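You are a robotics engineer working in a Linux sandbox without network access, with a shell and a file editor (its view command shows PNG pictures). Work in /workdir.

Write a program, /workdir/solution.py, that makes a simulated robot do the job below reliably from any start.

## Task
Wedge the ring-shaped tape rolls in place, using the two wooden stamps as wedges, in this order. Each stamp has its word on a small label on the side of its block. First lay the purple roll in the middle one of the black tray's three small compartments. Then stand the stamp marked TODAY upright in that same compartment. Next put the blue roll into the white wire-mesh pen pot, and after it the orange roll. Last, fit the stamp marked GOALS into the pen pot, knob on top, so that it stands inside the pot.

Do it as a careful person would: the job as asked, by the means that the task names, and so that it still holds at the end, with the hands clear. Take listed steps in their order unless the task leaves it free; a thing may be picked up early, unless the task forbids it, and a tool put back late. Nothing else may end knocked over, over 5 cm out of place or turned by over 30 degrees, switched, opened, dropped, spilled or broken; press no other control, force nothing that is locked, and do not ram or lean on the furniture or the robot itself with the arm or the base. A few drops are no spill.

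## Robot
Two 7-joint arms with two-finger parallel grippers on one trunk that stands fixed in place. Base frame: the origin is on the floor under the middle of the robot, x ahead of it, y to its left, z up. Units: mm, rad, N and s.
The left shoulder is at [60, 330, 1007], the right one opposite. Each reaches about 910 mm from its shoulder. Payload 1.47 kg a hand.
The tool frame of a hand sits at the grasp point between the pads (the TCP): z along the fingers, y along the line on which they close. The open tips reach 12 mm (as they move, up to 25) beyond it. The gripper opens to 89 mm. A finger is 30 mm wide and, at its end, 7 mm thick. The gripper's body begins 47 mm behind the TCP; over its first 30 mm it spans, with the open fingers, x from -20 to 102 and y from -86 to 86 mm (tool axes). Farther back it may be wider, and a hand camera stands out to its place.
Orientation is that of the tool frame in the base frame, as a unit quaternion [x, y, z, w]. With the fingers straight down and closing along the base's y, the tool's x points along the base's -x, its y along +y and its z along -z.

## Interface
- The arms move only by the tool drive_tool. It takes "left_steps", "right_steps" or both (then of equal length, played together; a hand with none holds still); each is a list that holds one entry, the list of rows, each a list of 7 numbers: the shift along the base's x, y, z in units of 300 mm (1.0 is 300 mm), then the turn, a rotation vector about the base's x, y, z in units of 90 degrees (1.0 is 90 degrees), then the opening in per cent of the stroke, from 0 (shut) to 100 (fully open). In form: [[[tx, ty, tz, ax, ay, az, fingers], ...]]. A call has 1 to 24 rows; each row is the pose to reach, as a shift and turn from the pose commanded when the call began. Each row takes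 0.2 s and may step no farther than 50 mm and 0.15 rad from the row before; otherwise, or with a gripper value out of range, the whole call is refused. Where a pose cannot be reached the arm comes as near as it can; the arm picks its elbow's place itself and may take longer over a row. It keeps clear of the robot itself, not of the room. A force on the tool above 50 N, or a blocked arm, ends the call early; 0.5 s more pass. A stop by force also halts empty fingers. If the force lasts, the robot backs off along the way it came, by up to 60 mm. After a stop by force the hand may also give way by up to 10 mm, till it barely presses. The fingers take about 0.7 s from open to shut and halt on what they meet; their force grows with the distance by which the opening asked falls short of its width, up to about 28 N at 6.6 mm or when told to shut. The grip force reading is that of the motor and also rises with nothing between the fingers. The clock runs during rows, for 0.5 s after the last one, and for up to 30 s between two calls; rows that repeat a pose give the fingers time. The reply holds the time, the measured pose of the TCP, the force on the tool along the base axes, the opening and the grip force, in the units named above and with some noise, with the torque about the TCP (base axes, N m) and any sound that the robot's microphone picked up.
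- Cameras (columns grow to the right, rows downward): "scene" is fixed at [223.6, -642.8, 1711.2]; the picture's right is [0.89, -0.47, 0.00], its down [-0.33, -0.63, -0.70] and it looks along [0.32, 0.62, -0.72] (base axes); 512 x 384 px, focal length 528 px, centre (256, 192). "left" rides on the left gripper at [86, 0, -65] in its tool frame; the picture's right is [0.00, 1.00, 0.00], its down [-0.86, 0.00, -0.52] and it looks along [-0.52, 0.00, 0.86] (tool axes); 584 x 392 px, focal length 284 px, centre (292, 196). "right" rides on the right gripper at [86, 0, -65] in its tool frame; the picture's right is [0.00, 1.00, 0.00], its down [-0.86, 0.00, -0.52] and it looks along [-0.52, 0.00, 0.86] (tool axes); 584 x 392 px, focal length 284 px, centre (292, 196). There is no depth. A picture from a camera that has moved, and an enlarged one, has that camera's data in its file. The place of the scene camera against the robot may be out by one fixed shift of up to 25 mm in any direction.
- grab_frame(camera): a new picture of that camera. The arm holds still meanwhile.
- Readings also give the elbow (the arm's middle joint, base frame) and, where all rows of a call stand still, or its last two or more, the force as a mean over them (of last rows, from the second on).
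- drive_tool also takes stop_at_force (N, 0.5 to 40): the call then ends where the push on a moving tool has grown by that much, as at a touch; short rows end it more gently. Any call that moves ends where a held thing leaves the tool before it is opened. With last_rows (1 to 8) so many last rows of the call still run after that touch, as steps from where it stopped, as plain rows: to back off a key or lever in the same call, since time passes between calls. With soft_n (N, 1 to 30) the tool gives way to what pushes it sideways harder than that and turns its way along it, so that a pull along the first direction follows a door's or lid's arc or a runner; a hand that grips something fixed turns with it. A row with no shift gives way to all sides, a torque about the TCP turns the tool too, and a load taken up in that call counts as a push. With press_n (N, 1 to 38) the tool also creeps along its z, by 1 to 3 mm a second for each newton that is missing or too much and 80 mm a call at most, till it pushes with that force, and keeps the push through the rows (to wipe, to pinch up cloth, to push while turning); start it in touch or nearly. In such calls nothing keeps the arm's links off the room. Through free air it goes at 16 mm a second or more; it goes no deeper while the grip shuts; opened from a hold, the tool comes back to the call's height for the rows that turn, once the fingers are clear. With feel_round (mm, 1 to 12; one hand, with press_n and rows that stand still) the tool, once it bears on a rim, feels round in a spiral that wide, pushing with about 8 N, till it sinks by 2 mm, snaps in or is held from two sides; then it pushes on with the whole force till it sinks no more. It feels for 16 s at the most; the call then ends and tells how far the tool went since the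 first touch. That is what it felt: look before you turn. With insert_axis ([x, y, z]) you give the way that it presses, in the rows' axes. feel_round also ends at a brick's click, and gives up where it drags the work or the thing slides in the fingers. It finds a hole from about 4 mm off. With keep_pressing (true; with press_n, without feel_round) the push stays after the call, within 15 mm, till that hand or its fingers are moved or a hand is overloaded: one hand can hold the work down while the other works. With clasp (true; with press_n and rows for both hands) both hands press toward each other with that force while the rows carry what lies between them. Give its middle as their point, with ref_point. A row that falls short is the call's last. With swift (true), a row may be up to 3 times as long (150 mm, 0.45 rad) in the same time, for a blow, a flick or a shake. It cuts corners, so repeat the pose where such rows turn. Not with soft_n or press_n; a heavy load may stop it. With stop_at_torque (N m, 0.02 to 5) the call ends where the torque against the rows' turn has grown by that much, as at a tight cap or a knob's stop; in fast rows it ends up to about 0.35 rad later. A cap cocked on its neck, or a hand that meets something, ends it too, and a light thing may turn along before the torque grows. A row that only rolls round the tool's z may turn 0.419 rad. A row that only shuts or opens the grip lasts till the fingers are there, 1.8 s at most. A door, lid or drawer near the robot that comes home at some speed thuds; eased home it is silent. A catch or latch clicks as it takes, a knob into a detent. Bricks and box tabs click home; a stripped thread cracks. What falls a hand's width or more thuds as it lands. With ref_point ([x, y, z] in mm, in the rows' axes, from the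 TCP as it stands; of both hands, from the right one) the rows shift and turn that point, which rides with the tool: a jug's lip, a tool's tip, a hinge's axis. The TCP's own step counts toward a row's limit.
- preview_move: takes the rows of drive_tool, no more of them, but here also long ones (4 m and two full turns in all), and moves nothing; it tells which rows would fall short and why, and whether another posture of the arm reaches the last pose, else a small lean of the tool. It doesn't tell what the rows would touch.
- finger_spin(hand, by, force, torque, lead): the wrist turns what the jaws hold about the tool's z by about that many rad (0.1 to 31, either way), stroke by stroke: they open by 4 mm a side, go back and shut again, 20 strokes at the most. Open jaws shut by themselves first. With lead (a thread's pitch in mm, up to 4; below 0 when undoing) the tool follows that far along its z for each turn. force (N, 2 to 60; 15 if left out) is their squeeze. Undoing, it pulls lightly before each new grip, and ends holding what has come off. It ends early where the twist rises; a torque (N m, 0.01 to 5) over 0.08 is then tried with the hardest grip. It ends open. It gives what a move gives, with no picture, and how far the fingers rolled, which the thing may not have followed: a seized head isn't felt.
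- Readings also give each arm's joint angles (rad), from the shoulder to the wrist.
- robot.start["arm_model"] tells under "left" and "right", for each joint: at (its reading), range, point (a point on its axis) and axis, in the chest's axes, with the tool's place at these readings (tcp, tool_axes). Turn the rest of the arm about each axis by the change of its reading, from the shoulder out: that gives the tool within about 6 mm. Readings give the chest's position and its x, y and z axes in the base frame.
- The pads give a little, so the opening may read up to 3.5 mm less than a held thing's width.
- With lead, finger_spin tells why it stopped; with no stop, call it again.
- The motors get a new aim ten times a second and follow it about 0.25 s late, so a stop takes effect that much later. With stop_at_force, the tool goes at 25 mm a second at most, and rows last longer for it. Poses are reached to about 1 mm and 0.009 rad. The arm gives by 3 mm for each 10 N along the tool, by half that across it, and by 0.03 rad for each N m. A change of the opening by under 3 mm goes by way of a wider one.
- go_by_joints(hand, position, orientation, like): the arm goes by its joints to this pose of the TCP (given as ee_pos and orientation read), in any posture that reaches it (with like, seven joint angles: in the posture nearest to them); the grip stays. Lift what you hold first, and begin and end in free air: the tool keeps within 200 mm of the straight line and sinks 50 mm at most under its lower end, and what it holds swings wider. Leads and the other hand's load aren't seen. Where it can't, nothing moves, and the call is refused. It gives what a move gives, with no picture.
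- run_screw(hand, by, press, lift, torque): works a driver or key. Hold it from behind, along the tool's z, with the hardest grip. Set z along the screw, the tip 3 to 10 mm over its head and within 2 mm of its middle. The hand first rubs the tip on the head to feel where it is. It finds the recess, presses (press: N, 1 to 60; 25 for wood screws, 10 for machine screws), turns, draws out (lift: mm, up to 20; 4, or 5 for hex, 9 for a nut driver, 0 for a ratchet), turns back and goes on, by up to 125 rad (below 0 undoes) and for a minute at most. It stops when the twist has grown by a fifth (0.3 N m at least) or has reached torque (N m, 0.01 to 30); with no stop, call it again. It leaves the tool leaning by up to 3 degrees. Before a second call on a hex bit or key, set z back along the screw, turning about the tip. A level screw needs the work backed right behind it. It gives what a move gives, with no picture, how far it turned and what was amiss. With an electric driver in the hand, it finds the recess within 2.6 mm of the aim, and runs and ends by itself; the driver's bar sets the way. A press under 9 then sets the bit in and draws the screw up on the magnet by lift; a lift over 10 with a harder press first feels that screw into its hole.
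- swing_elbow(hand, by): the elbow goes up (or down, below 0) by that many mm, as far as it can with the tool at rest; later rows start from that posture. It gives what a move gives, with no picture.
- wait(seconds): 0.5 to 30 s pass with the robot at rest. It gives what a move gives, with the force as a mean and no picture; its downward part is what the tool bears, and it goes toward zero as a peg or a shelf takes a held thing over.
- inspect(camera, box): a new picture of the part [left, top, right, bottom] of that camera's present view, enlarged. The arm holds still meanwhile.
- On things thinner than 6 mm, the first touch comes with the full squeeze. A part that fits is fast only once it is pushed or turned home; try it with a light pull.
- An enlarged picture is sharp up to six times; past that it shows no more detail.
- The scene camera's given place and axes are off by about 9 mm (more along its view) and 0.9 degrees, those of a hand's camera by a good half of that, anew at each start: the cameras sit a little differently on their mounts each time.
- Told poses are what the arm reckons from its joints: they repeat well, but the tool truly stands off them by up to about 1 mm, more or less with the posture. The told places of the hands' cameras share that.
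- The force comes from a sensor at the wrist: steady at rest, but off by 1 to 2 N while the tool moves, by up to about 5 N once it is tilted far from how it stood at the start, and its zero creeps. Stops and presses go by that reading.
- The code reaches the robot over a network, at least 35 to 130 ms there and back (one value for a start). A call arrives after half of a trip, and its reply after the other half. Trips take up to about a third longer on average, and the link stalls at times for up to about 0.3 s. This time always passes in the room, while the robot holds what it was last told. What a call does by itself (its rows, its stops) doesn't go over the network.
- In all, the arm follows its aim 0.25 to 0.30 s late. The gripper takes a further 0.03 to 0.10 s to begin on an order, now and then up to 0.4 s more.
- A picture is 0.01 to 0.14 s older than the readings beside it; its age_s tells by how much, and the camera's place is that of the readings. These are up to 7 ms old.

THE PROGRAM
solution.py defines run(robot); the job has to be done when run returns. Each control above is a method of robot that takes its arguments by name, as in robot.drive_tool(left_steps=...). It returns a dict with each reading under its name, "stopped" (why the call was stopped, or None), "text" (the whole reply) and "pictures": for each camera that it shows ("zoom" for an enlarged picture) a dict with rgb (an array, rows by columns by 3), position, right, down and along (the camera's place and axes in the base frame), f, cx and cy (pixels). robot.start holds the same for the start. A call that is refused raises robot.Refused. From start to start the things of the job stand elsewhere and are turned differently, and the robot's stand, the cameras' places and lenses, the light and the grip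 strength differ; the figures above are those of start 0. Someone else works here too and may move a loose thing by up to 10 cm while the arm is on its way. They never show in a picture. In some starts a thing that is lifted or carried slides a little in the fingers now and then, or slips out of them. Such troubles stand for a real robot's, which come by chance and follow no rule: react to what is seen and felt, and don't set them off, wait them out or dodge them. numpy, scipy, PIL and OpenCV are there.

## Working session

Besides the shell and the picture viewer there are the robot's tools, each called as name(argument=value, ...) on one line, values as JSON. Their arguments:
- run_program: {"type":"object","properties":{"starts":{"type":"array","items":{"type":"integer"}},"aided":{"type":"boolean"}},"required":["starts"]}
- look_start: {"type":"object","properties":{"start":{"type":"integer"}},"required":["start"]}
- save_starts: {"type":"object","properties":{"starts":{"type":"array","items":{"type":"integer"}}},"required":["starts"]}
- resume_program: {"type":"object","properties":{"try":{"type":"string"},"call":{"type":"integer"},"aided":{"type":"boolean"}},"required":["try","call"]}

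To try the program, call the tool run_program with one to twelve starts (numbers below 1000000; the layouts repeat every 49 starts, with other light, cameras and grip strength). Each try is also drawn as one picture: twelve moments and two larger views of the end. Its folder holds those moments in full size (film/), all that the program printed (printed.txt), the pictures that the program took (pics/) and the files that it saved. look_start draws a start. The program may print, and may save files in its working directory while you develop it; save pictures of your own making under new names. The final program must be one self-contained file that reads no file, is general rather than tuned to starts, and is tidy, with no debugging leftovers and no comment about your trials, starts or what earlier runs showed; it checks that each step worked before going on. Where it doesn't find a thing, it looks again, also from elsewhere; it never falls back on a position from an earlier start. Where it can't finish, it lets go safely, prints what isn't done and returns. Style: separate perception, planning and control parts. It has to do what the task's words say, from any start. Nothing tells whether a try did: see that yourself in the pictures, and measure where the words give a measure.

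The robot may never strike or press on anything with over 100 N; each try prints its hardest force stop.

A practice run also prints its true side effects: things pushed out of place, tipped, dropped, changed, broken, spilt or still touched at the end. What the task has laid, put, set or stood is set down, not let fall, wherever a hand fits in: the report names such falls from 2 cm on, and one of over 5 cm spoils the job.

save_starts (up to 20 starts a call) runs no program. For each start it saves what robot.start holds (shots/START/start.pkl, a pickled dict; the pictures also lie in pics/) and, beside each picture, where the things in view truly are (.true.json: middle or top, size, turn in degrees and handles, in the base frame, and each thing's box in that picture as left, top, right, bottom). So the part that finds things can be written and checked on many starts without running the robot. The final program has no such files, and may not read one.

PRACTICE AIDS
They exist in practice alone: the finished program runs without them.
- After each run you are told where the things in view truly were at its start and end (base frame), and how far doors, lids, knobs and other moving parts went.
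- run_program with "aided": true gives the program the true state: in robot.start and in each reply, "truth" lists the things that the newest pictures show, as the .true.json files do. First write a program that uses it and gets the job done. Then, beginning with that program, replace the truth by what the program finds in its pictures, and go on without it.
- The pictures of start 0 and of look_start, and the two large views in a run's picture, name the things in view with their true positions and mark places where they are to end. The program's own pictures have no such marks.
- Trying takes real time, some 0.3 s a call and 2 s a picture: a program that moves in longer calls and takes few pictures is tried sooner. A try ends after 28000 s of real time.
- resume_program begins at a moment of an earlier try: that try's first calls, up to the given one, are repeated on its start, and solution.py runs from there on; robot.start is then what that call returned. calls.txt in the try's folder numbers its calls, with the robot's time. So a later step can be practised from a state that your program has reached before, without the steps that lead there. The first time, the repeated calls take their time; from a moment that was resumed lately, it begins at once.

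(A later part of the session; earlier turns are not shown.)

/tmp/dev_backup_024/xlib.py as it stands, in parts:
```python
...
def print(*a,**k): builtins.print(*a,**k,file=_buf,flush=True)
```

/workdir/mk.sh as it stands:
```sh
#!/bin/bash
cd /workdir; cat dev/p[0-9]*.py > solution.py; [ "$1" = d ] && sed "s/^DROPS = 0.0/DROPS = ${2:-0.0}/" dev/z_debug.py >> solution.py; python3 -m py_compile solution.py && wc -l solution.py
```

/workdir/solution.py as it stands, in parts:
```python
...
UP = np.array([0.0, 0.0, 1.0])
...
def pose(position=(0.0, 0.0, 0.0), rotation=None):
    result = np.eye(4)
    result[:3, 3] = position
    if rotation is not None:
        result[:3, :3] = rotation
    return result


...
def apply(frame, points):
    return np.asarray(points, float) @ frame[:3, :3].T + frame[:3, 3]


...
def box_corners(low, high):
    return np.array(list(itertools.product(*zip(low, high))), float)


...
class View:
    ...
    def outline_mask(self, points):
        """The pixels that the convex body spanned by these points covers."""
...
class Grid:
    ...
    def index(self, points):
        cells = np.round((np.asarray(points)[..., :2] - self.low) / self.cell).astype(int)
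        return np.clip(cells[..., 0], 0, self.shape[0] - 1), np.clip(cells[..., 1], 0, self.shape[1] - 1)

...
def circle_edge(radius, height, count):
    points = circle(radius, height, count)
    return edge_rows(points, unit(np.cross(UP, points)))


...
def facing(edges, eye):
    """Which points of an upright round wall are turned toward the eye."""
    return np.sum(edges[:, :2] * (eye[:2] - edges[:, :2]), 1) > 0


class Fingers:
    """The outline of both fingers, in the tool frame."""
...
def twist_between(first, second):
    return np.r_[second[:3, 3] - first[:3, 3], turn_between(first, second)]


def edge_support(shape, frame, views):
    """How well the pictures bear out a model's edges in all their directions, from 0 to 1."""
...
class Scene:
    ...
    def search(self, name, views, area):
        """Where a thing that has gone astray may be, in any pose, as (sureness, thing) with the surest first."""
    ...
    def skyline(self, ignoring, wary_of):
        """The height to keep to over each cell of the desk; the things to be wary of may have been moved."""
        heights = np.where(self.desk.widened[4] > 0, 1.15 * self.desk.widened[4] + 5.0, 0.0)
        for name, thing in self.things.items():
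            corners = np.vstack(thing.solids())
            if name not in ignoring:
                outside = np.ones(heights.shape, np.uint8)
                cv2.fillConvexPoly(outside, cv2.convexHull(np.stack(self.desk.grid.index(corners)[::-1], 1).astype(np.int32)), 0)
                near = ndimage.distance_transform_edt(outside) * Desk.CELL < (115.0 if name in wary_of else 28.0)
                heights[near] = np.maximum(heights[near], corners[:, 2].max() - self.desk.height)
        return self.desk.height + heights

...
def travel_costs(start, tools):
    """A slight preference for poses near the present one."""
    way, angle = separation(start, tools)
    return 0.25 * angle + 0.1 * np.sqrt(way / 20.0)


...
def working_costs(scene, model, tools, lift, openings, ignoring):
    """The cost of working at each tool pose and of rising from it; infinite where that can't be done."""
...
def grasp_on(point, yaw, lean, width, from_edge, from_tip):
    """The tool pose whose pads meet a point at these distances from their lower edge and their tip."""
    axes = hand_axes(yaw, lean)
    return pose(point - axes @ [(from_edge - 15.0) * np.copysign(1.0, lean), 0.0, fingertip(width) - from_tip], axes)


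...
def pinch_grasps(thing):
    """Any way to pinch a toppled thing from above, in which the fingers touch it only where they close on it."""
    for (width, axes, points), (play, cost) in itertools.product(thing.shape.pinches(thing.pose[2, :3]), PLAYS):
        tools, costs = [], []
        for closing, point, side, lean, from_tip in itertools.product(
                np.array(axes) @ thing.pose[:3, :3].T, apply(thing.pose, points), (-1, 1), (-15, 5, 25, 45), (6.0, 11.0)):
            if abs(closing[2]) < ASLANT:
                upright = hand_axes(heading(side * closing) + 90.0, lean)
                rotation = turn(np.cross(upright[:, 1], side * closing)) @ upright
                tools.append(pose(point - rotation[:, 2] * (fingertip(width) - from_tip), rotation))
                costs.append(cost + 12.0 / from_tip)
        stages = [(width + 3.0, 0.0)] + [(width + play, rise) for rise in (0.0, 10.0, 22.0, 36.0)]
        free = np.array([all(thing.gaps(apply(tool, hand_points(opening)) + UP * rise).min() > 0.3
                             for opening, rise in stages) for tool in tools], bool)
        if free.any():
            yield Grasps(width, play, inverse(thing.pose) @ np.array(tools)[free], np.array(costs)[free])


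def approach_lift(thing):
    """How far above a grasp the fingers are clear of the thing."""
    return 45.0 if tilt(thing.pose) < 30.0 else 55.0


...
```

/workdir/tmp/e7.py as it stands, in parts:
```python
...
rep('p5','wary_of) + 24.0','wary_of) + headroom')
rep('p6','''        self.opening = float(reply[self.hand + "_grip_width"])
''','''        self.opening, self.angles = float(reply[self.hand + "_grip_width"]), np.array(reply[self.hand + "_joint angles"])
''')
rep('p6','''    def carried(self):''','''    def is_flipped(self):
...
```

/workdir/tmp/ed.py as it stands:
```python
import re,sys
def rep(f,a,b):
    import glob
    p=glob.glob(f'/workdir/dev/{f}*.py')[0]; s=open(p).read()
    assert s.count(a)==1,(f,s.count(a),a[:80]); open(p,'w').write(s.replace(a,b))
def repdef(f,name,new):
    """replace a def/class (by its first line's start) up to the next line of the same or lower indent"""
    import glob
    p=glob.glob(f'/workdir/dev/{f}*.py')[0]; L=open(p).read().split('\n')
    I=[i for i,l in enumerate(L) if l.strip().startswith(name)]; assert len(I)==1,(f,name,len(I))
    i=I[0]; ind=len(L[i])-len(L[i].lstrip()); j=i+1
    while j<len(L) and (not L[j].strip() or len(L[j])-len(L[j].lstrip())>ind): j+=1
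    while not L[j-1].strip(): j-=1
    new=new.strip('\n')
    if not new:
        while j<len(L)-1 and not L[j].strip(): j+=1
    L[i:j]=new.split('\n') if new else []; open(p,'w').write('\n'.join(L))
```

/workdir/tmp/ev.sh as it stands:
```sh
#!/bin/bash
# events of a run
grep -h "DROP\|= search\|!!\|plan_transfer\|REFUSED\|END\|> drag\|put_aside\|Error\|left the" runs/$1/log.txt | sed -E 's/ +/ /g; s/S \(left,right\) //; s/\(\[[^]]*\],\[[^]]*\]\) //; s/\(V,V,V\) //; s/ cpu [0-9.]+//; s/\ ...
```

run_program(starts=[67,68,69,70,71,72,73,74,75,76,78,79], aided=true)

```text
start 67: the program ran to its end; ended at 299 s after 151 calls; force stops 0; side effects: none; picture: runs/025_start67/film.png
truly, at the start (base frame, mm): washi tape roll middle [557.0, -247.0, 760.0], turned 141.0 degrees; tray top [507.0, -30.0, 754.0], turned -90.0 degrees; rubber stamp middle [397.0, -249.0, 789.0], turned 62.0 degrees; washi tape roll middle [525.0, 309.0, 757.0], turned -178.0 degrees; pen pot middle [623.0, 257.0, 799.0], turned -82.0 degrees; washi tape roll middle [401.0, 342.0, 755.0], turned -42.0 degrees; rubber stamp middle [419.0, -431.0, 789.0], turned -117.0 degrees; pen pot top [623.0, 257.0, 754.0], turned -82.0 degrees; drawer tray middle [580.0, -30.0, 767.0], turned -90.0 degrees
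truly, at the end (base frame, mm): washi tape roll middle [505.0, -8.0, 764.0], turned -147.0 degrees; tray top [507.0, -30.0, 754.0], turned -90.0 degrees; rubber stamp middle [506.0, -43.0, 793.0], turned 0.0 degrees; washi tape roll middle [621.0, 256.0, 761.0], turned 177.0 degrees; pen pot middle [623.0, 257.0, 799.0], turned -82.0 degrees; washi tape roll middle [623.0, 256.0, 774.0], turned -38.0 degrees; rubber stamp middle [623.0, 257.0, 818.0], turned -30.0 degrees
truly, parts that move: pink sticker book cover turns from 0 (shut) to 180 (open) degrees: -0 at the start, -0 to -0 on the way, -0 at the end; yellow notebook cover turns from 0 (shut) to 180 (open) degrees: 0 at the start, 0 to 0 on the way, 0 at the end; key ring turns from 0 (shut) to 120 (open) degrees: -3.5 at the start, -3.5 to -3.5 on the way, -3.5 at the end; zip pull turns from 0 (shut) to 25 (open) degrees: -5.5 at the start, -5.5 to -5.5 on the way, -5.5 at the end; lobster clasp turns from 0 (shut) to 110 (open) degrees: -1.4 at the start, -1.4 to -1.4 on the way, -1.4 at the end; grey notebook cover turns from 0 (shut) to 180 (open) degrees: -0 at the start, -0 to -0 on the way, -0 at the end; white memo book cover turns from 0 (shut) to 180 (open) degrees: -0 at the start, -0 to -0 on the way, -0 at the end; black sticker album cover turns from 0 (shut) to 180 (open) degrees: -0 at the start, -0 to -0 on the way, -0 at the end

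start 68: the program ran to its end; ended at 915 s after 412 calls; force stops 0; side effects: none; picture: runs/025_start68/film.png
truly, at the start (base frame, mm): washi tape roll middle [694.0, -274.0, 760.0], turned -79.0 degrees; tray top [572.0, -6.0, 754.0], turned 179.0 degrees; rubber stamp middle [517.0, -484.0, 789.0], turned -75.0 degrees; washi tape roll middle [560.0, 233.0, 757.0], turned 170.0 degrees; pen pot middle [655.0, 179.0, 799.0], turned 172.0 degrees; washi tape roll middle [698.0, 517.0, 755.0], turned 8.0 degrees; rubber stamp middle [592.0, -505.0, 789.0], turned -152.0 degrees; pen pot top [655.0, 179.0, 754.0], turned 172.0 degrees; drawer tray middle [571.0, -79.0, 767.0], turned 179.0 degrees
truly, at the end (base frame, mm): washi tape roll middle [594.0, -6.0, 764.0], turned -63.0 degrees; tray top [572.0, -6.0, 754.0], turned 179.0 degrees; rubber stamp middle [558.0, -5.0, 793.0], turned -91.0 degrees; washi tape roll middle [653.0, 179.0, 761.0], turned 172.0 degrees; pen pot middle [655.0, 179.0, 799.0], turned 172.0 degrees; washi tape roll middle [653.0, 179.0, 774.0], turned 9.0 degrees; rubber stamp middle [655.0, 180.0, 818.0], turned 180.0 degrees; pen pot top [655.0, 179.0, 754.0], turned 172.0 degrees
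truly, parts that move: pink sticker book cover turns from 0 (shut) to 180 (open) degrees: -0 at the start, -0 to -0 on the way, -0 at the end; key ring turns from 0 (shut) to 120 (open) degrees: -3.5 at the start, -3.5 to -3.3 on the way, -3.3 at the end; zip pull turns from 0 (shut) to 25 (open) degrees: -5.5 at the start, -5.5 to -5.4 on the way, -5.4 at the end; white memo book cover turns from 0 (shut) to 180 (open) degrees: -0 at the start, -0 to -0 on the way, -0 at the end; yellow notebook cover turns from 0 (shut) to 180 (open) degrees: 0 at the start, 0 to 0 on the way, 0 at the end; grey notebook cover turns from 0 (shut) to 180 (open) degrees: -0 at the start, -0 to -0 on the way, -0 at the end; chain link turns from 0 (shut) to 110 (open) degrees: 0 at the start, 0 to 0 on the way, 0 at the end; jump ring turns from 0 (shut) to 110 (open) degrees: 3.1 at the start, 3.1 to 3.1 on the way, 3.1 at the end

start 69: the program ran to its end; ended at 300 s after 153 calls; force stops 0; side effects: none; picture: runs/025_start69/film.png
truly, at the start (base frame, mm): washi tape roll middle [605.0, -283.0, 760.0], turned 73.0 degrees; tray top [592.0, -29.0, 754.0], turned -93.0 degrees; rubber stamp middle [444.0, -417.0, 789.0], turned 150.0 degrees; washi tape roll middle [469.0, 222.0, 757.0], turned -6.0 degrees; pen pot middle [456.0, 109.0, 799.0], turned 34.0 degrees; washi tape roll middle [544.0, 428.0, 755.0], turned 70.0 degrees; rubber stamp middle [534.0, -589.0, 789.0], turned -89.0 degrees; pen pot top [456.0, 109.0, 754.0], turned 34.0 degrees
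truly, at the end (base frame, mm): washi tape roll middle [589.0, -53.0, 764.0], turned 162.0 degrees; tray top [591.0, -30.0, 754.0], turned -93.0 degrees; rubber stamp middle [590.0, -17.0, 793.0], turned 177.0 degrees; washi tape roll middle [454.0, 109.0, 761.0], turned 0.0 degrees; pen pot middle [455.0, 110.0, 799.0], turned 34.0 degrees; washi tape roll middle [454.0, 109.0, 774.0], turned 74.0 degrees; rubber stamp middle [457.0, 110.0, 818.0], turned -45.0 degrees; pen pot top [455.0, 110.0, 754.0], turned 34.0 degrees
truly, parts that move: pink sticker book cover turns from 0 (shut) to 180 (open) degrees: -0 at the start, -0 to -0 on the way, -0 at the end; key ring turns from 0 (shut) to 120 (open) degrees: -3.5 at the start, -3.5 to -3.5 on the way, -3.5 at the end; zip pull turns from 0 (shut) to 25 (open) degrees: -5.5 at the start, -5.5 to -5.5 on the way, -5.5 at the end; white memo book cover turns from 0 (shut) to 180 (open) degrees: -0 at the start, -0 to -0 on the way, -0 at the end; yellow notebook cover turns from 0 (shut) to 180 (open) degrees: 0 at the start, 0 to 0 on the way, 0 at the end; grey notebook cover turns from 0 (shut) to 180 (open) degrees: -0 at the start, -0 to -0 on the way, -0 at the end

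start 70: the program ran to its end; ended at 363 s after 166 calls; force stops 0; side effects: none; picture: runs/025_start70/film.png
truly, at the start (base frame, mm): washi tape roll middle [645.0, -267.0, 760.0], turned -81.0 degrees; tray top [547.0, -52.0, 754.0], turned -81.0 degrees; rubber stamp middle [648.0, -458.0, 789.0], turned 11.0 degrees; washi tape roll middle [550.0, 225.0, 757.0], turned 65.0 degrees; pen pot middle [679.0, 218.0, 799.0], turned -108.0 degrees; washi tape roll middle [682.0, 426.0, 755.0], turned -99.0 degrees; rubber stamp middle [687.0, -586.0, 789.0], turned 109.0 degrees; pen pot top [679.0, 218.0, 754.0], turned -108.0 degrees; drawer tray middle [619.0, -41.0, 767.0], turned -81.0 degrees
truly, at the end (base frame, mm): washi tape roll middle [544.0, -29.0, 764.0], turned -91.0 degrees; tray top [547.0, -52.0, 754.0], turned -81.0 degrees; rubber stamp middle [548.0, -65.0, 793.0], turned 9.0 degrees; washi tape roll middle [680.0, 220.0, 761.0], turned 63.0 degrees; pen pot middle [680.0, 219.0, 799.0], turned -107.0 degrees; washi tape roll middle [680.0, 219.0, 774.0], turned -107.0 degrees; rubber stamp middle [679.0, 219.0, 818.0], turned 90.0 degrees; pen pot top [680.0, 219.0, 754.0], turned -107.0 degrees
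truly, parts that move: pink sticker book cover turns from 0 (shut) to 180 (open) degrees: -0 at the start, -0 to -0 on the way, -0 at the end; white memo book cover turns from 0 (shut) to 180 (open) degrees: -0 at the start, -0 to -0 on the way, -0 at the end; yellow notebook cover turns from 0 (shut) to 180 (open) degrees: 0 at the start, 0 to 0 on the way, 0 at the end; grey notebook cover turns from 0 (shut) to 180 (open) degrees: -0 at the start, -0 to -0 on the way, -0 at the end

start 71: the program ran to its end; ended at 341 s after 167 calls; force stops 0; side effects: none; picture: runs/025_start71/film.png
truly, at the start (base frame, mm): washi tape roll middle [664.0, -204.0, 760.0], turned -154.0 degrees; tray top [782.0, -55.0, 754.0], turned 20.0 degrees; rubber stamp middle [463.0, -361.0, 789.0], turned -174.0 degrees; washi tape roll middle [502.0, 258.0, 757.0], turned 148.0 degrees; pen pot middle [616.0, 349.0, 799.0], turned -37.0 degrees; washi tape roll middle [437.0, 460.0, 755.0], turned -157.0 degrees; rubber stamp middle [617.0, -340.0, 789.0], turned 99.0 degrees; pen pot top [616.0, 349.0, 754.0], turned -37.0 degrees
truly, at the end (base frame, mm): washi tape roll middle [760.0, -64.0, 764.0], turned -154.0 degrees; tray top [782.0, -55.0, 754.0], turned 20.0 degrees; rubber stamp middle [793.0, -51.0, 793.0], turned 110.0 degrees; washi tape roll middle [615.0, 349.0, 761.0], turned 147.0 degrees; pen pot middle [616.0, 349.0, 799.0], turned -37.0 degrees; rubber stamp middle [616.0, 349.0, 818.0], turned 120.0 degrees; pen pot top [616.0, 349.0, 754.0], turned -37.0 degrees
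truly, parts that move: pink sticker book cover turns from 0 (shut) to 180 (open) degrees: -0 at the start, -0 to -0 on the way, -0 at the end; white memo book cover turns from 0 (shut) to 180 (open) degrees: -0 at the start, -0 to -0 on the way, -0 at the end; yellow notebook cover turns from 0 (shut) to 180 (open) degrees: 0 at the start, 0 to 0 on the way, 0 at the end; grey notebook cover turns from 0 (shut) to 180 (open) degrees: -0 at the start, -0 to -0 on the way, -0 at the end

start 72: the program ran to its end; ended at 312 s after 153 calls; force stops 0; side effects: none; picture: runs/025_start72/film.png
truly, at the start (base frame, mm): washi tape roll middle [697.0, -244.0, 760.0], turned 63.0 degrees; tray top [669.0, 33.0, 754.0], turned -159.0 degrees; rubber stamp middle [449.0, -441.0, 789.0], turned 20.0 degrees; washi tape roll middle [661.0, 310.0, 757.0], turned 78.0 degrees; pen pot middle [576.0, 375.0, 799.0], turned 169.0 degrees; washi tape roll middle [510.0, 474.0, 755.0], turned -85.0 degrees; rubber stamp middle [432.0, -514.0, 789.0], turned -86.0 degrees; pen pot top [576.0, 375.0, 754.0], turned 169.0 degrees
truly, at the end (base frame, mm): washi tape roll middle [646.0, 23.0, 764.0], turned 55.0 degrees; tray top [668.0, 31.0, 754.0], turned -159.0 degrees; rubber stamp middle [679.0, 37.0, 793.0], turned 111.0 degrees; washi tape roll middle [582.0, 438.0, 761.0], turned 51.0 degrees; pen pot middle [582.0, 439.0, 799.0], turned 171.0 degrees; washi tape roll middle [583.0, 436.0, 774.0], turned -148.0 degrees; rubber stamp middle [583.0, 439.0, 818.0], turned -75.0 degrees; pen pot top [582.0, 439.0, 754.0], turned 171.0 degrees
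truly, parts that move: pink sticker book cover turns from 0 (shut) to 180 (open) degrees: -0 at the start, -0 to -0 on the way, -0 at the end; key ring turns from 0 (shut) to 120 (open) degrees: -3.5 at the start, -3.5 to -3.5 on the way, -3.5 at the end; zip pull turns from 0 (shut) to 25 (open) degrees: -5.5 at the start, -5.5 to -5.5 on the way, -5.5 at the end; white memo book cover turns from 0 (shut) to 180 (open) degrees: -0 at the start, -0 to -0 on the way, -0 at the end; yellow notebook cover turns from 0 (shut) to 180 (open) degrees: 0 at the start, 0 to 0 on the way, 0 at the end; grey notebook cover turns from 0 (shut) to 180 (open) degrees: -0 at the start, -0 to -0 on the way, -0 at the end

start 73: the program ran to its end; ended at 250 s after 136 calls; force stops 0; side effects: none; picture: runs/025_start73/film.png
truly, at the start (base frame, mm): washi tape roll middle [551.0, -296.0, 760.0], turned 7.0 degrees; tray top [670.0, -36.0, 754.0], turned 95.0 degrees; rubber stamp middle [730.0, -363.0, 789.0], turned 154.0 degrees; washi tape roll middle [440.0, 199.0, 757.0], turned 144.0 degrees; pen pot middle [721.0, 194.0, 799.0], turned -82.0 degrees; washi tape roll middle [570.0, 351.0, 755.0], turned 136.0 degrees; rubber stamp middle [537.0, -580.0, 789.0], turned -48.0 degrees; pen pot top [721.0, 194.0, 754.0], turned -82.0 degrees
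truly, at the end (base frame, mm): washi tape roll middle [672.0, -60.0, 764.0], turned -20.0 degrees; tray top [670.0, -36.0, 754.0], turned 95.0 degrees; rubber stamp middle [670.0, -23.0, 793.0], turned -175.0 degrees; washi tape roll middle [721.0, 195.0, 761.0], turned 144.0 degrees; pen pot middle [720.0, 195.0, 799.0], turned -82.0 degrees; washi tape roll middle [722.0, 195.0, 774.0], turned 142.0 degrees; rubber stamp middle [719.0, 196.0, 818.0], turned 74.0 degrees; pen pot top [720.0, 195.0, 754.0], turned -82.0 degrees
truly, parts that move: pink sticker book cover turns from 0 (shut) to 180 (open) degrees: -0 at the start, -0 to -0 on the way, -0 at the end; key ring turns from 0 (shut) to 120 (open) degrees: -3.5 at the start, -3.5 to -3.5 on the way, -3.5 at the end; zip pull turns from 0 (shut) to 25 (open) degrees: -5.5 at the start, -5.5 to -5.5 on the way, -5.5 at the end; white memo book cover turns from 0 (shut) to 180 (open) degrees: -0 at the start, -0 to -0 on the way, -0 at the end; black sticker album cover turns from 0 (shut) to 180 (open) degrees: -0 at the start, -0 to -0 on the way, -0 at the end; yellow notebook cover turns from 0 (shut) to 180 (open) degrees: 0 at the start, 0 to 0 on the way, 0 at the end; grey notebook cover turns from 0 (shut) to 180 (open) degrees: -0 at the start, -0 to -0 on the way, -0 at the end

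start 74: the program ran to its end; ended at 330 s after 165 calls; force stops 0; side effects: none; picture: runs/025_start74/film.png
truly, at the start (base frame, mm): washi tape roll middle [839.0, -96.0, 760.0], turned -158.0 degrees; tray top [621.0, -115.0, 754.0], turned -3.0 degrees; rubber stamp middle [680.0, -374.0, 789.0], turned 140.0 degrees; washi tape roll middle [602.0, 241.0, 757.0], turned 98.0 degrees; pen pot middle [737.0, 229.0, 799.0], turned -6.0 degrees; washi tape roll middle [734.0, 339.0, 755.0], turned 172.0 degrees; rubber stamp middle [701.0, -305.0, 789.0], turned -14.0 degrees; pen pot top [737.0, 229.0, 754.0], turned -6.0 degrees; drawer tray middle [624.0, -42.0, 767.0], turned -3.0 degrees
truly, at the end (base frame, mm): washi tape roll middle [644.0, -116.0, 764.0], turned -127.0 degrees; tray top [621.0, -115.0, 754.0], turned -2.0 degrees; rubber stamp middle [608.0, -115.0, 793.0], turned 87.0 degrees; pen pot middle [736.0, 229.0, 799.0], turned -6.0 degrees; rubber stamp middle [737.0, 229.0, 818.0], turned 0.0 degrees; pen pot top [736.0, 229.0, 754.0], turned -6.0 degrees
truly, parts that move: pink sticker book cover turns from 0 (shut) to 180 (open) degrees: -0 at the start, -0 to -0 on the way, -0 at the end; white memo book cover turns from 0 (shut) to 180 (open) degrees: -0 at the start, -0 to -0 on the way, -0 at the end; yellow notebook cover turns from 0 (shut) to 180 (open) degrees: 0 at the start, 0 to 0 on the way, 0 at the end; grey notebook cover turns from 0 (shut) to 180 (open) degrees: -0 at the start, -0 to -0 on the way, -0 at the end

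start 75: the program ran to its end; ended at 345 s after 184 calls; force stops 0; side effects: none; picture: runs/025_start75/film.png
truly, at the start (base frame, mm): washi tape roll middle [586.0, -293.0, 760.0], turned -103.0 degrees; tray top [572.0, -43.0, 754.0], turned -96.0 degrees; rubber stamp middle [656.0, -508.0, 789.0], turned -105.0 degrees; washi tape roll middle [433.0, 171.0, 757.0], turned -91.0 degrees; pen pot middle [652.0, 221.0, 799.0], turned 36.0 degrees; washi tape roll middle [494.0, 471.0, 755.0], turned -133.0 degrees; rubber stamp middle [463.0, -429.0, 789.0], turned -42.0 degrees; pen pot top [652.0, 221.0, 754.0], turned 36.0 degrees
truly, at the end (base frame, mm): washi tape roll middle [569.0, -66.0, 764.0], turned -18.0 degrees; tray top [572.0, -43.0, 754.0], turned -96.0 degrees; rubber stamp middle [572.0, -31.0, 793.0], turned -6.0 degrees; washi tape roll middle [652.0, 221.0, 761.0], turned -86.0 degrees; pen pot middle [652.0, 221.0, 799.0], turned 35.0 degrees; washi tape roll middle [652.0, 220.0, 774.0], turned -136.0 degrees; rubber stamp middle [652.0, 220.0, 818.0], turned 60.0 degrees; pen pot top [652.0, 221.0, 754.0], turned 35.0 degrees
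truly, parts that move: yellow notebook cover turns from 0 (shut) to 180 (open) degrees: 0 at the start, 0 to 0 on the way, 0 at the end; pink sticker book cover turns from 0 (shut) to 180 (open) degrees: -0 at the start, -0 to -0 on the way, -0 at the end; zip pull turns from 0 (shut) to 25 (open) degrees: -5.5 at the start, -5.5 to -5.5 on the way, -5.5 at the end; grey notebook cover turns from 0 (shut) to 180 (open) degrees: -0 at the start, -0 to -0 on the way, -0 at the end; key ring turns from 0 (shut) to 120 (open) degrees: -3.5 at the start, -3.5 to -3.5 on the way, -3.5 at the end; black sticker album cover turns from 0 (shut) to 180 (open) degrees: -0 at the start, -0 to -0 on the way, -0 at the end; white memo book cover turns from 0 (shut) to 180 (open) degrees: -0 at the start, -0 to -0 on the way, -0 at the end

start 76: the program ran to its end; ended at 268 s after 138 calls; force stops 0; side effects: none; picture: runs/025_start76/film.png
truly, at the start (base frame, mm): washi tape roll middle [646.0, -347.0, 760.0], turned 0.0 degrees; tray top [808.0, -78.0, 754.0], turned 81.0 degrees; rubber stamp middle [517.0, -253.0, 789.0], turned -86.0 degrees; washi tape roll middle [563.0, 216.0, 757.0], turned 179.0 degrees; pen pot middle [503.0, 81.0, 799.0], turned -21.0 degrees; washi tape roll middle [554.0, 438.0, 755.0], turned -144.0 degrees; rubber stamp middle [443.0, -270.0, 789.0], turned -131.0 degrees; pen pot top [503.0, 81.0, 754.0], turned -21.0 degrees
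truly, at the end (base frame, mm): washi tape roll middle [806.0, -102.0, 764.0], turned 81.0 degrees; tray top [808.0, -79.0, 754.0], turned 81.0 degrees; rubber stamp middle [811.0, -67.0, 793.0], turned -9.0 degrees; washi tape roll middle [503.0, 79.0, 761.0], turned 168.0 degrees; pen pot middle [503.0, 79.0, 799.0], turned -22.0 degrees; washi tape roll middle [503.0, 79.0, 774.0], turned -147.0 degrees; rubber stamp middle [503.0, 80.0, 818.0], turned -120.0 degrees; pen pot top [503.0, 79.0, 754.0], turned -22.0 degrees
truly, parts that move: zip pull turns from 0 (shut) to 25 (open) degrees: -5.5 at the start, -5.5 to -5.5 on the way, -5.5 at the end; yellow notebook cover turns from 0 (shut) to 180 (open) degrees: 0 at the start, 0 to 0 on the way, 0 at the end; grey notebook cover turns from 0 (shut) to 180 (open) degrees: -0 at the start, -0 to -0 on the way, -0 at the end; key ring turns from 0 (shut) to 120 (open) degrees: -3.5 at the start, -3.5 to -3.5 on the way, -3.5 at the end; black sticker album cover turns from 0 (shut) to 180 (open) degrees: -0 at the start, -0 to -0 on the way, -0 at the end; white memo book cover turns from 0 (shut) to 180 (open) degrees: -0 at the start, -0 to -0 on the way, -0 at the end; pink sticker book cover turns from 0 (shut) to 180 (open) degrees: -0 at the start, -0 to -0 on the way, -0 at the end

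start 78: the program ran to its end; ended at 236 s after 124 calls; force stops 0; side effects: none; picture: runs/025_start78/film.png
truly, at the start (base frame, mm): washi tape roll middle [604.0, -307.0, 760.0], turned 142.0 degrees; tray top [731.0, -59.0, 754.0], turned 83.0 degrees; rubber stamp middle [656.0, -463.0, 789.0], turned -78.0 degrees; washi tape roll middle [569.0, 322.0, 757.0], turned 22.0 degrees; pen pot middle [672.0, 292.0, 799.0], turned -103.0 degrees; washi tape roll middle [490.0, 353.0, 755.0], turned 114.0 degrees; rubber stamp middle [513.0, -308.0, 789.0], turned 85.0 degrees; drawer tray middle [659.0, -50.0, 767.0], turned 83.0 degrees
truly, at the end (base frame, mm): washi tape roll middle [734.0, -33.0, 764.0], turned -153.0 degrees; tray top [731.0, -57.0, 754.0], turned 83.0 degrees; rubber stamp middle [730.0, -69.0, 793.0], turned -6.0 degrees; washi tape roll middle [673.0, 293.0, 761.0], turned 23.0 degrees; pen pot middle [672.0, 292.0, 799.0], turned -103.0 degrees; washi tape roll middle [673.0, 293.0, 774.0], turned 109.0 degrees; rubber stamp middle [672.0, 294.0, 818.0], turned 105.0 degrees; pen pot top [672.0, 292.0, 754.0], turned -103.0 degrees
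truly, parts that move: pink sticker book cover turns from 0 (shut) to 180 (open) degrees: -0 at the start, -0 to -0 on the way, -0 at the end; white memo book cover turns from 0 (shut) to 180 (open) degrees: -0 at the start, -0 to -0 on the way, -0 at the end; yellow notebook cover turns from 0 (shut) to 180 (open) degrees: 0 at the start, 0 to 0 on the way, 0 at the end; grey notebook cover turns from 0 (shut) to 180 (open) degrees: -0 at the start, -0 to -0 on the way, -0 at the end; acrylic charm turns from 0 (shut) to 120 (open) degrees: -6.6 at the start, -6.6 to -6.6 on the way, -6.6 at the end

start 79: the program ran to its end; ended at 337 s after 171 calls; force stops 0; side effects: none; picture: runs/025_start79/film.png
truly, at the start (base frame, mm): washi tape roll middle [644.0, -232.0, 760.0], turned -161.0 degrees; tray top [778.0, 1.0, 754.0], turned 104.0 degrees; rubber stamp middle [459.0, -436.0, 789.0], turned 80.0 degrees; washi tape roll middle [495.0, 214.0, 757.0], turned 48.0 degrees; pen pot middle [532.0, 313.0, 799.0], turned 137.0 degrees; washi tape roll middle [518.0, 414.0, 755.0], turned 115.0 degrees; rubber stamp middle [517.0, -590.0, 789.0], turned -101.0 degrees; pen pot top [532.0, 313.0, 754.0], turned 137.0 degrees
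truly, at the end (base frame, mm): washi tape roll middle [774.0, 23.0, 764.0], turned -148.0 degrees; tray top [778.0, 1.0, 754.0], turned 104.0 degrees; rubber stamp middle [781.0, -12.0, 793.0], turned -166.0 degrees; pen pot middle [533.0, 313.0, 799.0], turned 137.0 degrees; rubber stamp middle [532.0, 312.0, 818.0], turned 30.0 degrees
truly, parts that move: pink sticker book cover turns from 0 (shut) to 180 (open) degrees: -0 at the start, -0 to -0 on the way, -0 at the end; key ring turns from 0 (shut) to 120 (open) degrees: -3.5 at the start, -3.5 to -3.5 on the way, -3.5 at the end; zip pull turns from 0 (shut) to 25 (open) degrees: -5.5 at the start, -5.5 to -5.5 on the way, -5.5 at the end; white memo book cover turns from 0 (shut) to 180 (open) degrees: -0 at the start, -0 to -0 on the way, -0 at the end; yellow notebook cover turns from 0 (shut) to 180 (open) degrees: 0 at the start, 0 to 0 on the way, 0 at the end; grey notebook cover turns from 0 (shut) to 180 (open) degrees: -0 at the start, -0 to -0 on the way, -0 at the end
```

```bash
cd /workdir && tmp/ev.sh 025_start68 210; echo; tmp/ev.sh 025_start67 170
```

```text
 43.0 c28 = plan_transfer purple RollInCell -> T(4.5 right w42+15 [694.3 -273.3 779.9 y-45 l-0 r0] RollInCell)
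 111.4 c55 = plan_transfer TODAY StampInCell -> T(0.5 right w31+15 [516.9 -483.4 816.7 y31 l0 r-0] StampInCell) 
 125.9 c62 . drive r 23 [590.3 -239.9 875.1 y22 l-0 r-0] w 0.0 F [0.2, 1.1, -0.8] q -0.2 0.4 0.4 1.9 -0.2 0.9 -0.1 STOP stopped in row 18 (right hand): the held thing left the tool; the commanded pose is now th
 125.9 c62 !! Trouble the TODAY thing slipped out
 135.2 c68 = search TODAY -> ((0.65,stamp[607.5 -309.8 765.7 y97.7 t89.7]),(0.13,stamp[404.5 -292.8 783.5 y89 l68 r-13]),(0.11,stamp[404.4 -230.0 786.6 y98 l-76 r-13]),..5) ERR [0.2 0.4 0.9] yaw -0.3
 149.8 c74 = search TODAY -> ((0.82,stamp[607.5 -309.7 765.6 y-81.9 t89.1])) ERR [0.1 0.8 1.3] yaw 0.1
 149.8 c74 = plan_transfer TODAY StampInCell -> T(16.9 right w31+15 [666.7 -301.1 783.9 y8 l-17 r1] OnDesk)
 200.6 c98 = plan_transfer TODAY StampInCell -> T(0.7 left w31+15 [480.6 199.9 816.6 y-15 l-0 r-0] StampInCell) 
 246.2 c120 = plan_transfer blue RollInPot -> T(3.6 left w42+15 [560.1 233.4 778.4 y30 l-0 r0] RollInPot)
 271.1 c135 = plan_transfer orange RollInPot -> T(4.7 left w42+15 [697.9 517.5 776.4 y-60 l0 r0] RollInPot) 
 296.7 c150 = plan_transfer GOALS StampInPot -> T(4.4 right w31+15 [591.4 -502.4 816.3 y-62 l20 r0] StampInPot)
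 318.9 c159 . drive r 23 [738.1 -35.9 886.7 y15 l20 r-1] w 0.0 F [0.1, 0.8, -0.6] q 0.1 0.8 0.5 1.2 -0.6 0.8 0.4 STOP stopped in row 23 (right hand): the held thing left the tool; the commanded pose is now th [
 318.9 c159 !! Trouble the GOALS thing slipped out
 337.2 c166 = search GOALS (V,V) -> ((0.46,stamp[724.9 -137.7 811.6 y-96 l7 r50]),(0.10,stamp[696.4 -144.1 754.1 y-1.0 t0.0]),(0.09,stamp[844.2 -196.6 786.1 y9 l55 r54]),..5) ERR [0. 2.1 4.5] yaw -2.2
 364.5 c175 = search GOALS -> ((0.52,stamp[726.9 -140.5 804.2 y-78 l-10 r55])) ERR [-0.3 0.4 0.2] yaw 3.0
 386.2 c184 = search GOALS -> ((0.12,stamp[413.6 -456.2 819.9 y-90 l-24 r13]),(0.12,stamp[414.6 -278.2 824.9 y-90 l-1 r14]),(0.09,stamp[394.7 -280.7 784.7 y74 l73 r-30]),..5) ERR [-289.4 -299.1 3.2] yaw -7.3
 429.5 c211 = search GOALS (V,V,V,..12) ((180.00,-820.00),(1080.00,760.00)) -> ((0.26,stamp[399.5 -71.9 763.4 y84.3 t29.5]),(0.26,stamp[400.6 -367.5 767.1 y89.3 t15.8]),(0.22,stamp[413.1 -395.3 829.4 y91 l29 r-
 455.8 c218 = search GOALS -> ((0.08,stamp[415.9 -191.6 791.3 y85 l-70 r-18]),(0.07,stamp[397.1 -249.9 792.5 y-99 l-68 r6]),(0.06,stamp[423.2 -223.7 771.2 y-107.3 t27.3]),..5) ERR [-149.7 -222.6 -14.4] yaw 35.9
 472.7 c225 = search GOALS -> ((0.09,stamp[380.5 -296.0 797.4 y-85 l57 r-14])) ERR [-306.2 -187.2 -4.9] yaw -16.6
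 500.3 c244 = search GOALS (V,V,V,..8) ((180.00,-820.00),(1080.00,760.00)) -> ((0.63,stamp[727.1 -140.1 806.9 y-88 l-2 r53]),(0.21,stamp[950.4 379.5 801.0 y-91 l47 r-42]),(0.19,stamp[395.1 -416.7 750.1 y-88.9 t
 520.4 c251 = search GOALS -> ((0.68,stamp[726.1 -141.1 804.3 y-85 l-5 r56])) ERR [-1.2 0.5 0.3] yaw -0.1
 520.4 c251 = plan_transfer GOALS StampInPot -> T(18.2 right w62+15 [711.6 -141.9 816.8 y1 l5 r-3] OnDesk)
 597.3 c274 = search GOALS -> ((0.65,stamp[596.9 83.8 765.8 y-119.7 t89.7]),(0.16,stamp[559.9 110.5 750.1 y168.8 t0.0]),(0.10,stamp[397.7 74.8 783.4 y-109 l62 r-40]),..5) ERR [-1. 1.1 0.9] yaw -0.7
 610.2 c280 = search GOALS -> ((0.71,stamp[597.4 84.0 765.6 y-119.2 t89.2])) ERR [-0.6 1.1 1.1] yaw -0.2
 610.2 c280 = plan_transfer GOALS StampInPot -> T(12.1 right w31+15 [538.2 117.0 782.3 y-29 l44 r-1] OnDesk)
 667.8 c298 = search GOALS -> ((0.75,stamp[567.6 146.8 765.6 y-116.2 t89.6]),(0.20,stamp[558.4 150.0 750.1 y60.9 t0.0]),(0.13,stamp[400.7 67.1 784.7 y91 l-68 r-5]),..5) ERR [-1.4 -0. 0.9] yaw -0.2
 667.8 c298 !! Trouble the grip on the GOALS thing failed
 667.8 c298 = plan_transfer GOALS StampInPot -> T(12.1 right w31+15 [506.6 176.6 781.8 y-26 l45 r-0] OnDesk)
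 732.2 c326 = plan_transfer GOALS StampInPot -> T(2.1 left w31+15 [500.4 209.2 816.6 y30 l-0 r0] StampInPot)
 761.6 c337 . drive l 11 [641.5 179.3 941.7 y30 l1 r1] w 0.0 F [0.0, -0.5, 0.0] q -0.1 0.5 0.5 1.5 -0.2 1.2 0.9 STOP stopped in row 11 (left hand): the held thing left the tool; the commanded pose is now the ['
 761.6 c337 !! Trouble the GOALS thing slipped out
 768.7 c343 = search GOALS -> ((0.67,stamp[584.8 152.0 766.0 y31.7 t88.1]),(0.15,stamp[559.9 25.7 805.3 y89 l-61 r-2]),(0.14,stamp[559.3 -9.3 826.5 y-92 l-22 r2]),..5) ERR [ 0.3 -0.2 2.3] yaw 0.7
 781.2 c349 = search GOALS -> ((0.69,stamp[585.0 151.9 765.7 y31.5 t89.4])) ERR [ 0.4 -0.3 1.1] yaw 0.5
 781.2 c349 = plan_transfer GOALS StampInPot -> T(13.5 right w31+15 [620.3 94.0 782.1 y122 l44 r1] OnDesk)
 839.0 c375 = plan_transfer GOALS StampInPot -> T(2.2 left w31+15 [547.7 102.2 816.6 y29 l-0 r-0] StampInPot)
 915.2 c412 END [] 

 41.5 c28 = plan_transfer purple RollInCell -> T(4.1 right w42+15 [557.7 -247.2 779.2 y-30 l-0 r-0] RollInCell)
 102.7 c52 = plan_transfer TODAY StampInCell -> T(0.9 left w31+15 [395.6 -249.3 816.0 y-12 l-0 r0] StampInCell) 
 147.9 c74 = plan_transfer blue RollInPot -> T(3.9 left w42+15 [525.4 308.9 777.7 y30 l-0 r-0] RollInPot)
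 172.9 c89 = plan_transfer orange RollInPot -> T(4.1 left w42+15 [401.2 342.0 775.7 y0 l0 r0] RollInPot) 
 194.8 c104 = plan_transfer GOALS StampInPot -> T(5.9 right w31+15 [418.1 -428.7 815.3 y-72 l28 r0] StampInPot)
 223.5 c115 > put_aside right
 236.8 c124 = plan_transfer GOALS StampInPot -> T(2.1 left w31+15 [490.4 180.5 816.5 y30 l-0 r0] StampInPot)
 298.9 c151 END [] 
```

```bash
cd /workdir && ./mk.sh && python3 - <<'EOF'
import ast,re,collections
s=open('solution.py').read(); t=ast.parse(s)
defs=set()
for n in ast.walk(t):
    if isinstance(n,(ast.FunctionDef,ast.ClassDef)): defs.add(n.name)
    if isinstance(n,ast.Name) and isinstance(n.ctx,ast.Store): defs.add(n.id)
    if isinstance(n,ast.Attribute) and isinstance(n.ctx,ast.Store): defs.add(n.attr)
    if isinstance(n,ast.arg): defs.add(n.arg)
    if isinstance(n,ast.alias): defs.add(n.asname or n.name)
used=collections.Counter()
for n in ast.walk(t):
    if isinstance(n,ast.Name) and isinstance(n.ctx,ast.Load): used[n.id]+=1
    if isinstance(n,ast.Attribute) and isinstance(n.ctx,ast.Load): used[n.attr]+=1
print('unused:',sorted(d for d in defs if not used[d]))
# unused locals / params per function
for f in ast.walk(t):
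    if isinstance(f,ast.FunctionDef):
        st={n.id for n in ast.walk(f) if isinstance(n,ast.Name) and isinstance(n.ctx,ast.Store)}|{a.arg for a in f.args.args}
        ld={n.id for n in ast.walk(f) if isinstance(n,ast.Name) and isinstance(n.ctx,ast.Load)}
        u=st-ld-{'_','self'}
        if u: print(f.name,f.lineno,u)
L=s.split('\n'); print('long:',[(i+1,len(l)) for i,l in enumerate(L) if len(l)>120])
for i,l in enumerate(L):
    if re.search(r'\b(trial|debug|truth|open\(|print\(|pickle|TODO|earlier run)',l): print(i+1,l)
EOF
python3 -m pyflakes solution.py 2>&1 | head
```

```text
2197 solution.py
unused: ['_', 'run']
edges 294 {'eye'}
edges 368 {'eye'}
shove 1362 {'target'}
long: [(166, 122), (317, 121), (439, 124), (632, 121), (635, 121), (793, 125), (835, 124), (910, 126), (911, 125), (1092, 129), (1529, 122), (1551, 122), (1654, 124), (1661, 122), (1699, 121)]
2186                 print("The", arm.hand, "hand is not clear:", trouble)
2194         print("Stopped:", reason)
2197         print("Not done:", text)
python3.13: No module named pyflakes
```

```bash
cd /workdir && for n in 166 317 439 632 635 793 835 910 911 1092 1529 1551 1654 1661 1699; do sed -n "${n}p" solution.py; done
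```

```text
            self.clear[self.outline_mask(apply(self.tool, box_corners(np.subtract(low, 1.0), np.add(high, 1.0)))) > 0] = 0
        return np.vstack([circle_edge(self.RADIUS, near, 40), circle_edge(self.CORE, near, 32), foot[facing(foot, eye)]])
                (self.SHOULDER, [UP], [(along, across, self.SHOULDER / 2) for along in (-22, 0, 22) for across in (-y, y)])]
    for shift in sorted(itertools.product((0.0, -8.0, 8.0), (0.0, -8.0, 8.0), (0.0, -13.0, 13.0)), key=np.count_nonzero):
        tries.append((np.mean([edge_support(Fingers(view.opening), view.tool, [view]) for view in views]), camera.mount))
            turns = Rotation.from_rotvec(changes[..., 3:].reshape(-1, 3) / 22.0).as_matrix().reshape(count, 24, 3, 3) @ turns
        sureness, twist = edge_support(thing.shape, frame, [view]), twist_between(thing.pose @ to_middle, frame @ to_middle)
        cv2.fillConvexPoly(top, np.round(cv2.boxPoints(cv2.minAreaRect(cells[:, ::-1].astype(np.int32)))).astype(np.int32), 1)
        inside, outside = ndimage.distance_transform_edt(np.pad(top, 1))[1:-1, 1:-1], ndimage.distance_transform_edt(1 - top)
                cv2.fillConvexPoly(outside, cv2.convexHull(np.stack(self.desk.grid.index(corners)[::-1], 1).astype(np.int32)), 0)
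                np.array(axes) @ thing.pose[:3, :3].T, apply(thing.pose, points), (-1, 1), (-15, 5, 25, 45), (6.0, 11.0)):
    costs = working_costs(scene, arm.model, tools, approach_lift(thing), openings, [name]) + travel_costs(arm.pose, tools)
    """An arm and two tool poses that drag a roll clear of the tray's walls, by a corner of the shut fingers in its hole."""
        tools = np.array([grasp_on(hole, yaw, lean, 0.0, 0.0, 0.0) for yaw in range(0, 360, 15) for lean in (20, 30, 42)])
        self.opening, self.angles = float(reply[self.hand + "_grip_width"]), np.array(reply[self.hand + "_joint angles"])
```

```bash
cd /workdir/tmp && cat > e51.py <<'EOF'
from ed import *
rep('p1','''            self.clear[self.outline_mask(apply(self.tool, box_corners(np.subtract(low, 1.0), np.add(high, 1.0)))) > 0] = 0
''','''            corners = apply(self.tool, box_corners(np.subtract(low, 1.0), np.add(high, 1.0)))
            self.clear[self.outline_mask(corners) > 0] = 0
''')
rep('p2','''        return np.vstack([circle_edge(self.RADIUS, near, 40), circle_edge(self.CORE, near, 32), foot[facing(foot, eye)]])
''','''        return np.vstack([circle_edge(self.RADIUS, near, 40), circle_edge(self.CORE, near, 32),
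                          foot[facing(foot, eye)]])
''')
rep('p2','''                (self.SHOULDER, [UP], [(along, across, self.SHOULDER / 2) for along in (-22, 0, 22) for across in (-y, y)])]
''','''                (self.SHOULDER, [UP], [(along, across, self.SHOULDER / 2)
                                       for along in (-22, 0, 22) for across in (-y, y)])]
''')
rep('p3','''    for shift in sorted(itertools.product((0.0, -8.0, 8.0), (0.0, -8.0, 8.0), (0.0, -13.0, 13.0)), key=np.count_nonzero):
''','''    shifts = itertools.product((0.0, -8.0, 8.0), (0.0, -8.0, 8.0), (0.0, -13.0, 13.0))
    for shift in sorted(shifts, key=np.count_nonzero):
''')
rep('p3','''        tries.append((np.mean([edge_support(Fingers(view.opening), view.tool, [view]) for view in views]), camera.mount))
        if tries[-1][0] > 0.76:
''','''        support = np.mean([edge_support(Fingers(view.opening), view.tool, [view]) for view in views])
        tries.append((support, camera.mount))
        if support > 0.76:
''')
rep('p4','''            turns = Rotation.from_rotvec(changes[..., 3:].reshape(-1, 3) / 22.0).as_matrix().reshape(count, 24, 3, 3) @ turns
''','''            nudges = Rotation.from_rotvec(changes[..., 3:].reshape(-1, 3) / 22.0).as_matrix()
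            turns = nudges.reshape(count, 24, 3, 3) @ turns
''')
rep('p4','''        sureness, twist = edge_support(thing.shape, frame, [view]), twist_between(thing.pose @ to_middle, frame @ to_middle)
''','''        sureness = edge_support(thing.shape, frame, [view])
        twist = twist_between(thing.pose @ to_middle, frame @ to_middle)
''')
rep('p4','''        cv2.fillConvexPoly(top, np.round(cv2.boxPoints(cv2.minAreaRect(cells[:, ::-1].astype(np.int32)))).astype(np.int32), 1)
        inside, outside = ndimage.distance_transform_edt(np.pad(top, 1))[1:-1, 1:-1], ndimage.distance_transform_edt(1 - top)
''','''        corners = cv2.boxPoints(cv2.minAreaRect(cells[:, ::-1].astype(np.int32)))
        cv2.fillConvexPoly(top, np.round(corners).astype(np.int32), 1)
        inside = ndimage.distance_transform_edt(np.pad(top, 1))[1:-1, 1:-1]
        outside = ndimage.distance_transform_edt(1 - top)
''')
rep('p4','''                outside = np.ones(heights.shape, np.uint8)
                cv2.fillConvexPoly(outside, cv2.convexHull(np.stack(self.desk.grid.index(corners)[::-1], 1).astype(np.int32)), 0)
''','''                outside, cells = np.ones(heights.shape, np.uint8), np.stack(self.desk.grid.index(corners)[::-1], 1)
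                cv2.fillConvexPoly(outside, cv2.convexHull(cells.astype(np.int32)), 0)
''')
rep('p5','''        for closing, point, side, lean, from_tip in itertools.product(
                np.array(axes) @ thing.pose[:3, :3].T, apply(thing.pose, points), (-1, 1), (-15, 5, 25, 45), (6.0, 11.0)):
''','''        for closing, point, side, lean, from_tip in itertools.product(
                np.array(axes) @ thing.pose[:3, :3].T, apply(thing.pose, points),
                (-1, 1), (-15, 5, 25, 45), (6.0, 11.0)):
''')
rep('p5','''    costs = working_costs(scene, arm.model, tools, approach_lift(thing), openings, [name]) + travel_costs(arm.pose, tools)
''','''    costs = working_costs(scene, arm.model, tools, approach_lift(thing), openings, [name])
    costs += travel_costs(arm.pose, tools)
''')
rep('p5','''"""An arm and two tool poses that drag a roll clear of the tray's walls, by a corner of the shut fingers in its hole."""''',
 '''"""An arm and two tool poses that drag a roll clear of the tray's walls, by a fingertip's corner in its hole."""''')
rep('p5','''        tools = np.array([grasp_on(hole, yaw, lean, 0.0, 0.0, 0.0) for yaw in range(0, 360, 15) for lean in (20, 30, 42)])
''','''        tools = np.array([grasp_on(hole, yaw, lean, 0.0, 0.0, 0.0)
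                          for yaw in range(0, 360, 15) for lean in (20, 30, 42)])
''')
rep('p6','''        self.opening, self.angles = float(reply[self.hand + "_grip_width"]), np.array(reply[self.hand + "_joint angles"])
''','''        self.opening = float(reply[self.hand + "_grip_width"])
        self.angles = np.array(reply[self.hand + "_joint angles"])
''')
EOF
python3 e51.py && cd .. && ./mk.sh && awk 'length>120' solution.py | wc -l && cp -r dev /tmp/dev_backup_025
```

```text
2210 solution.py
0
```

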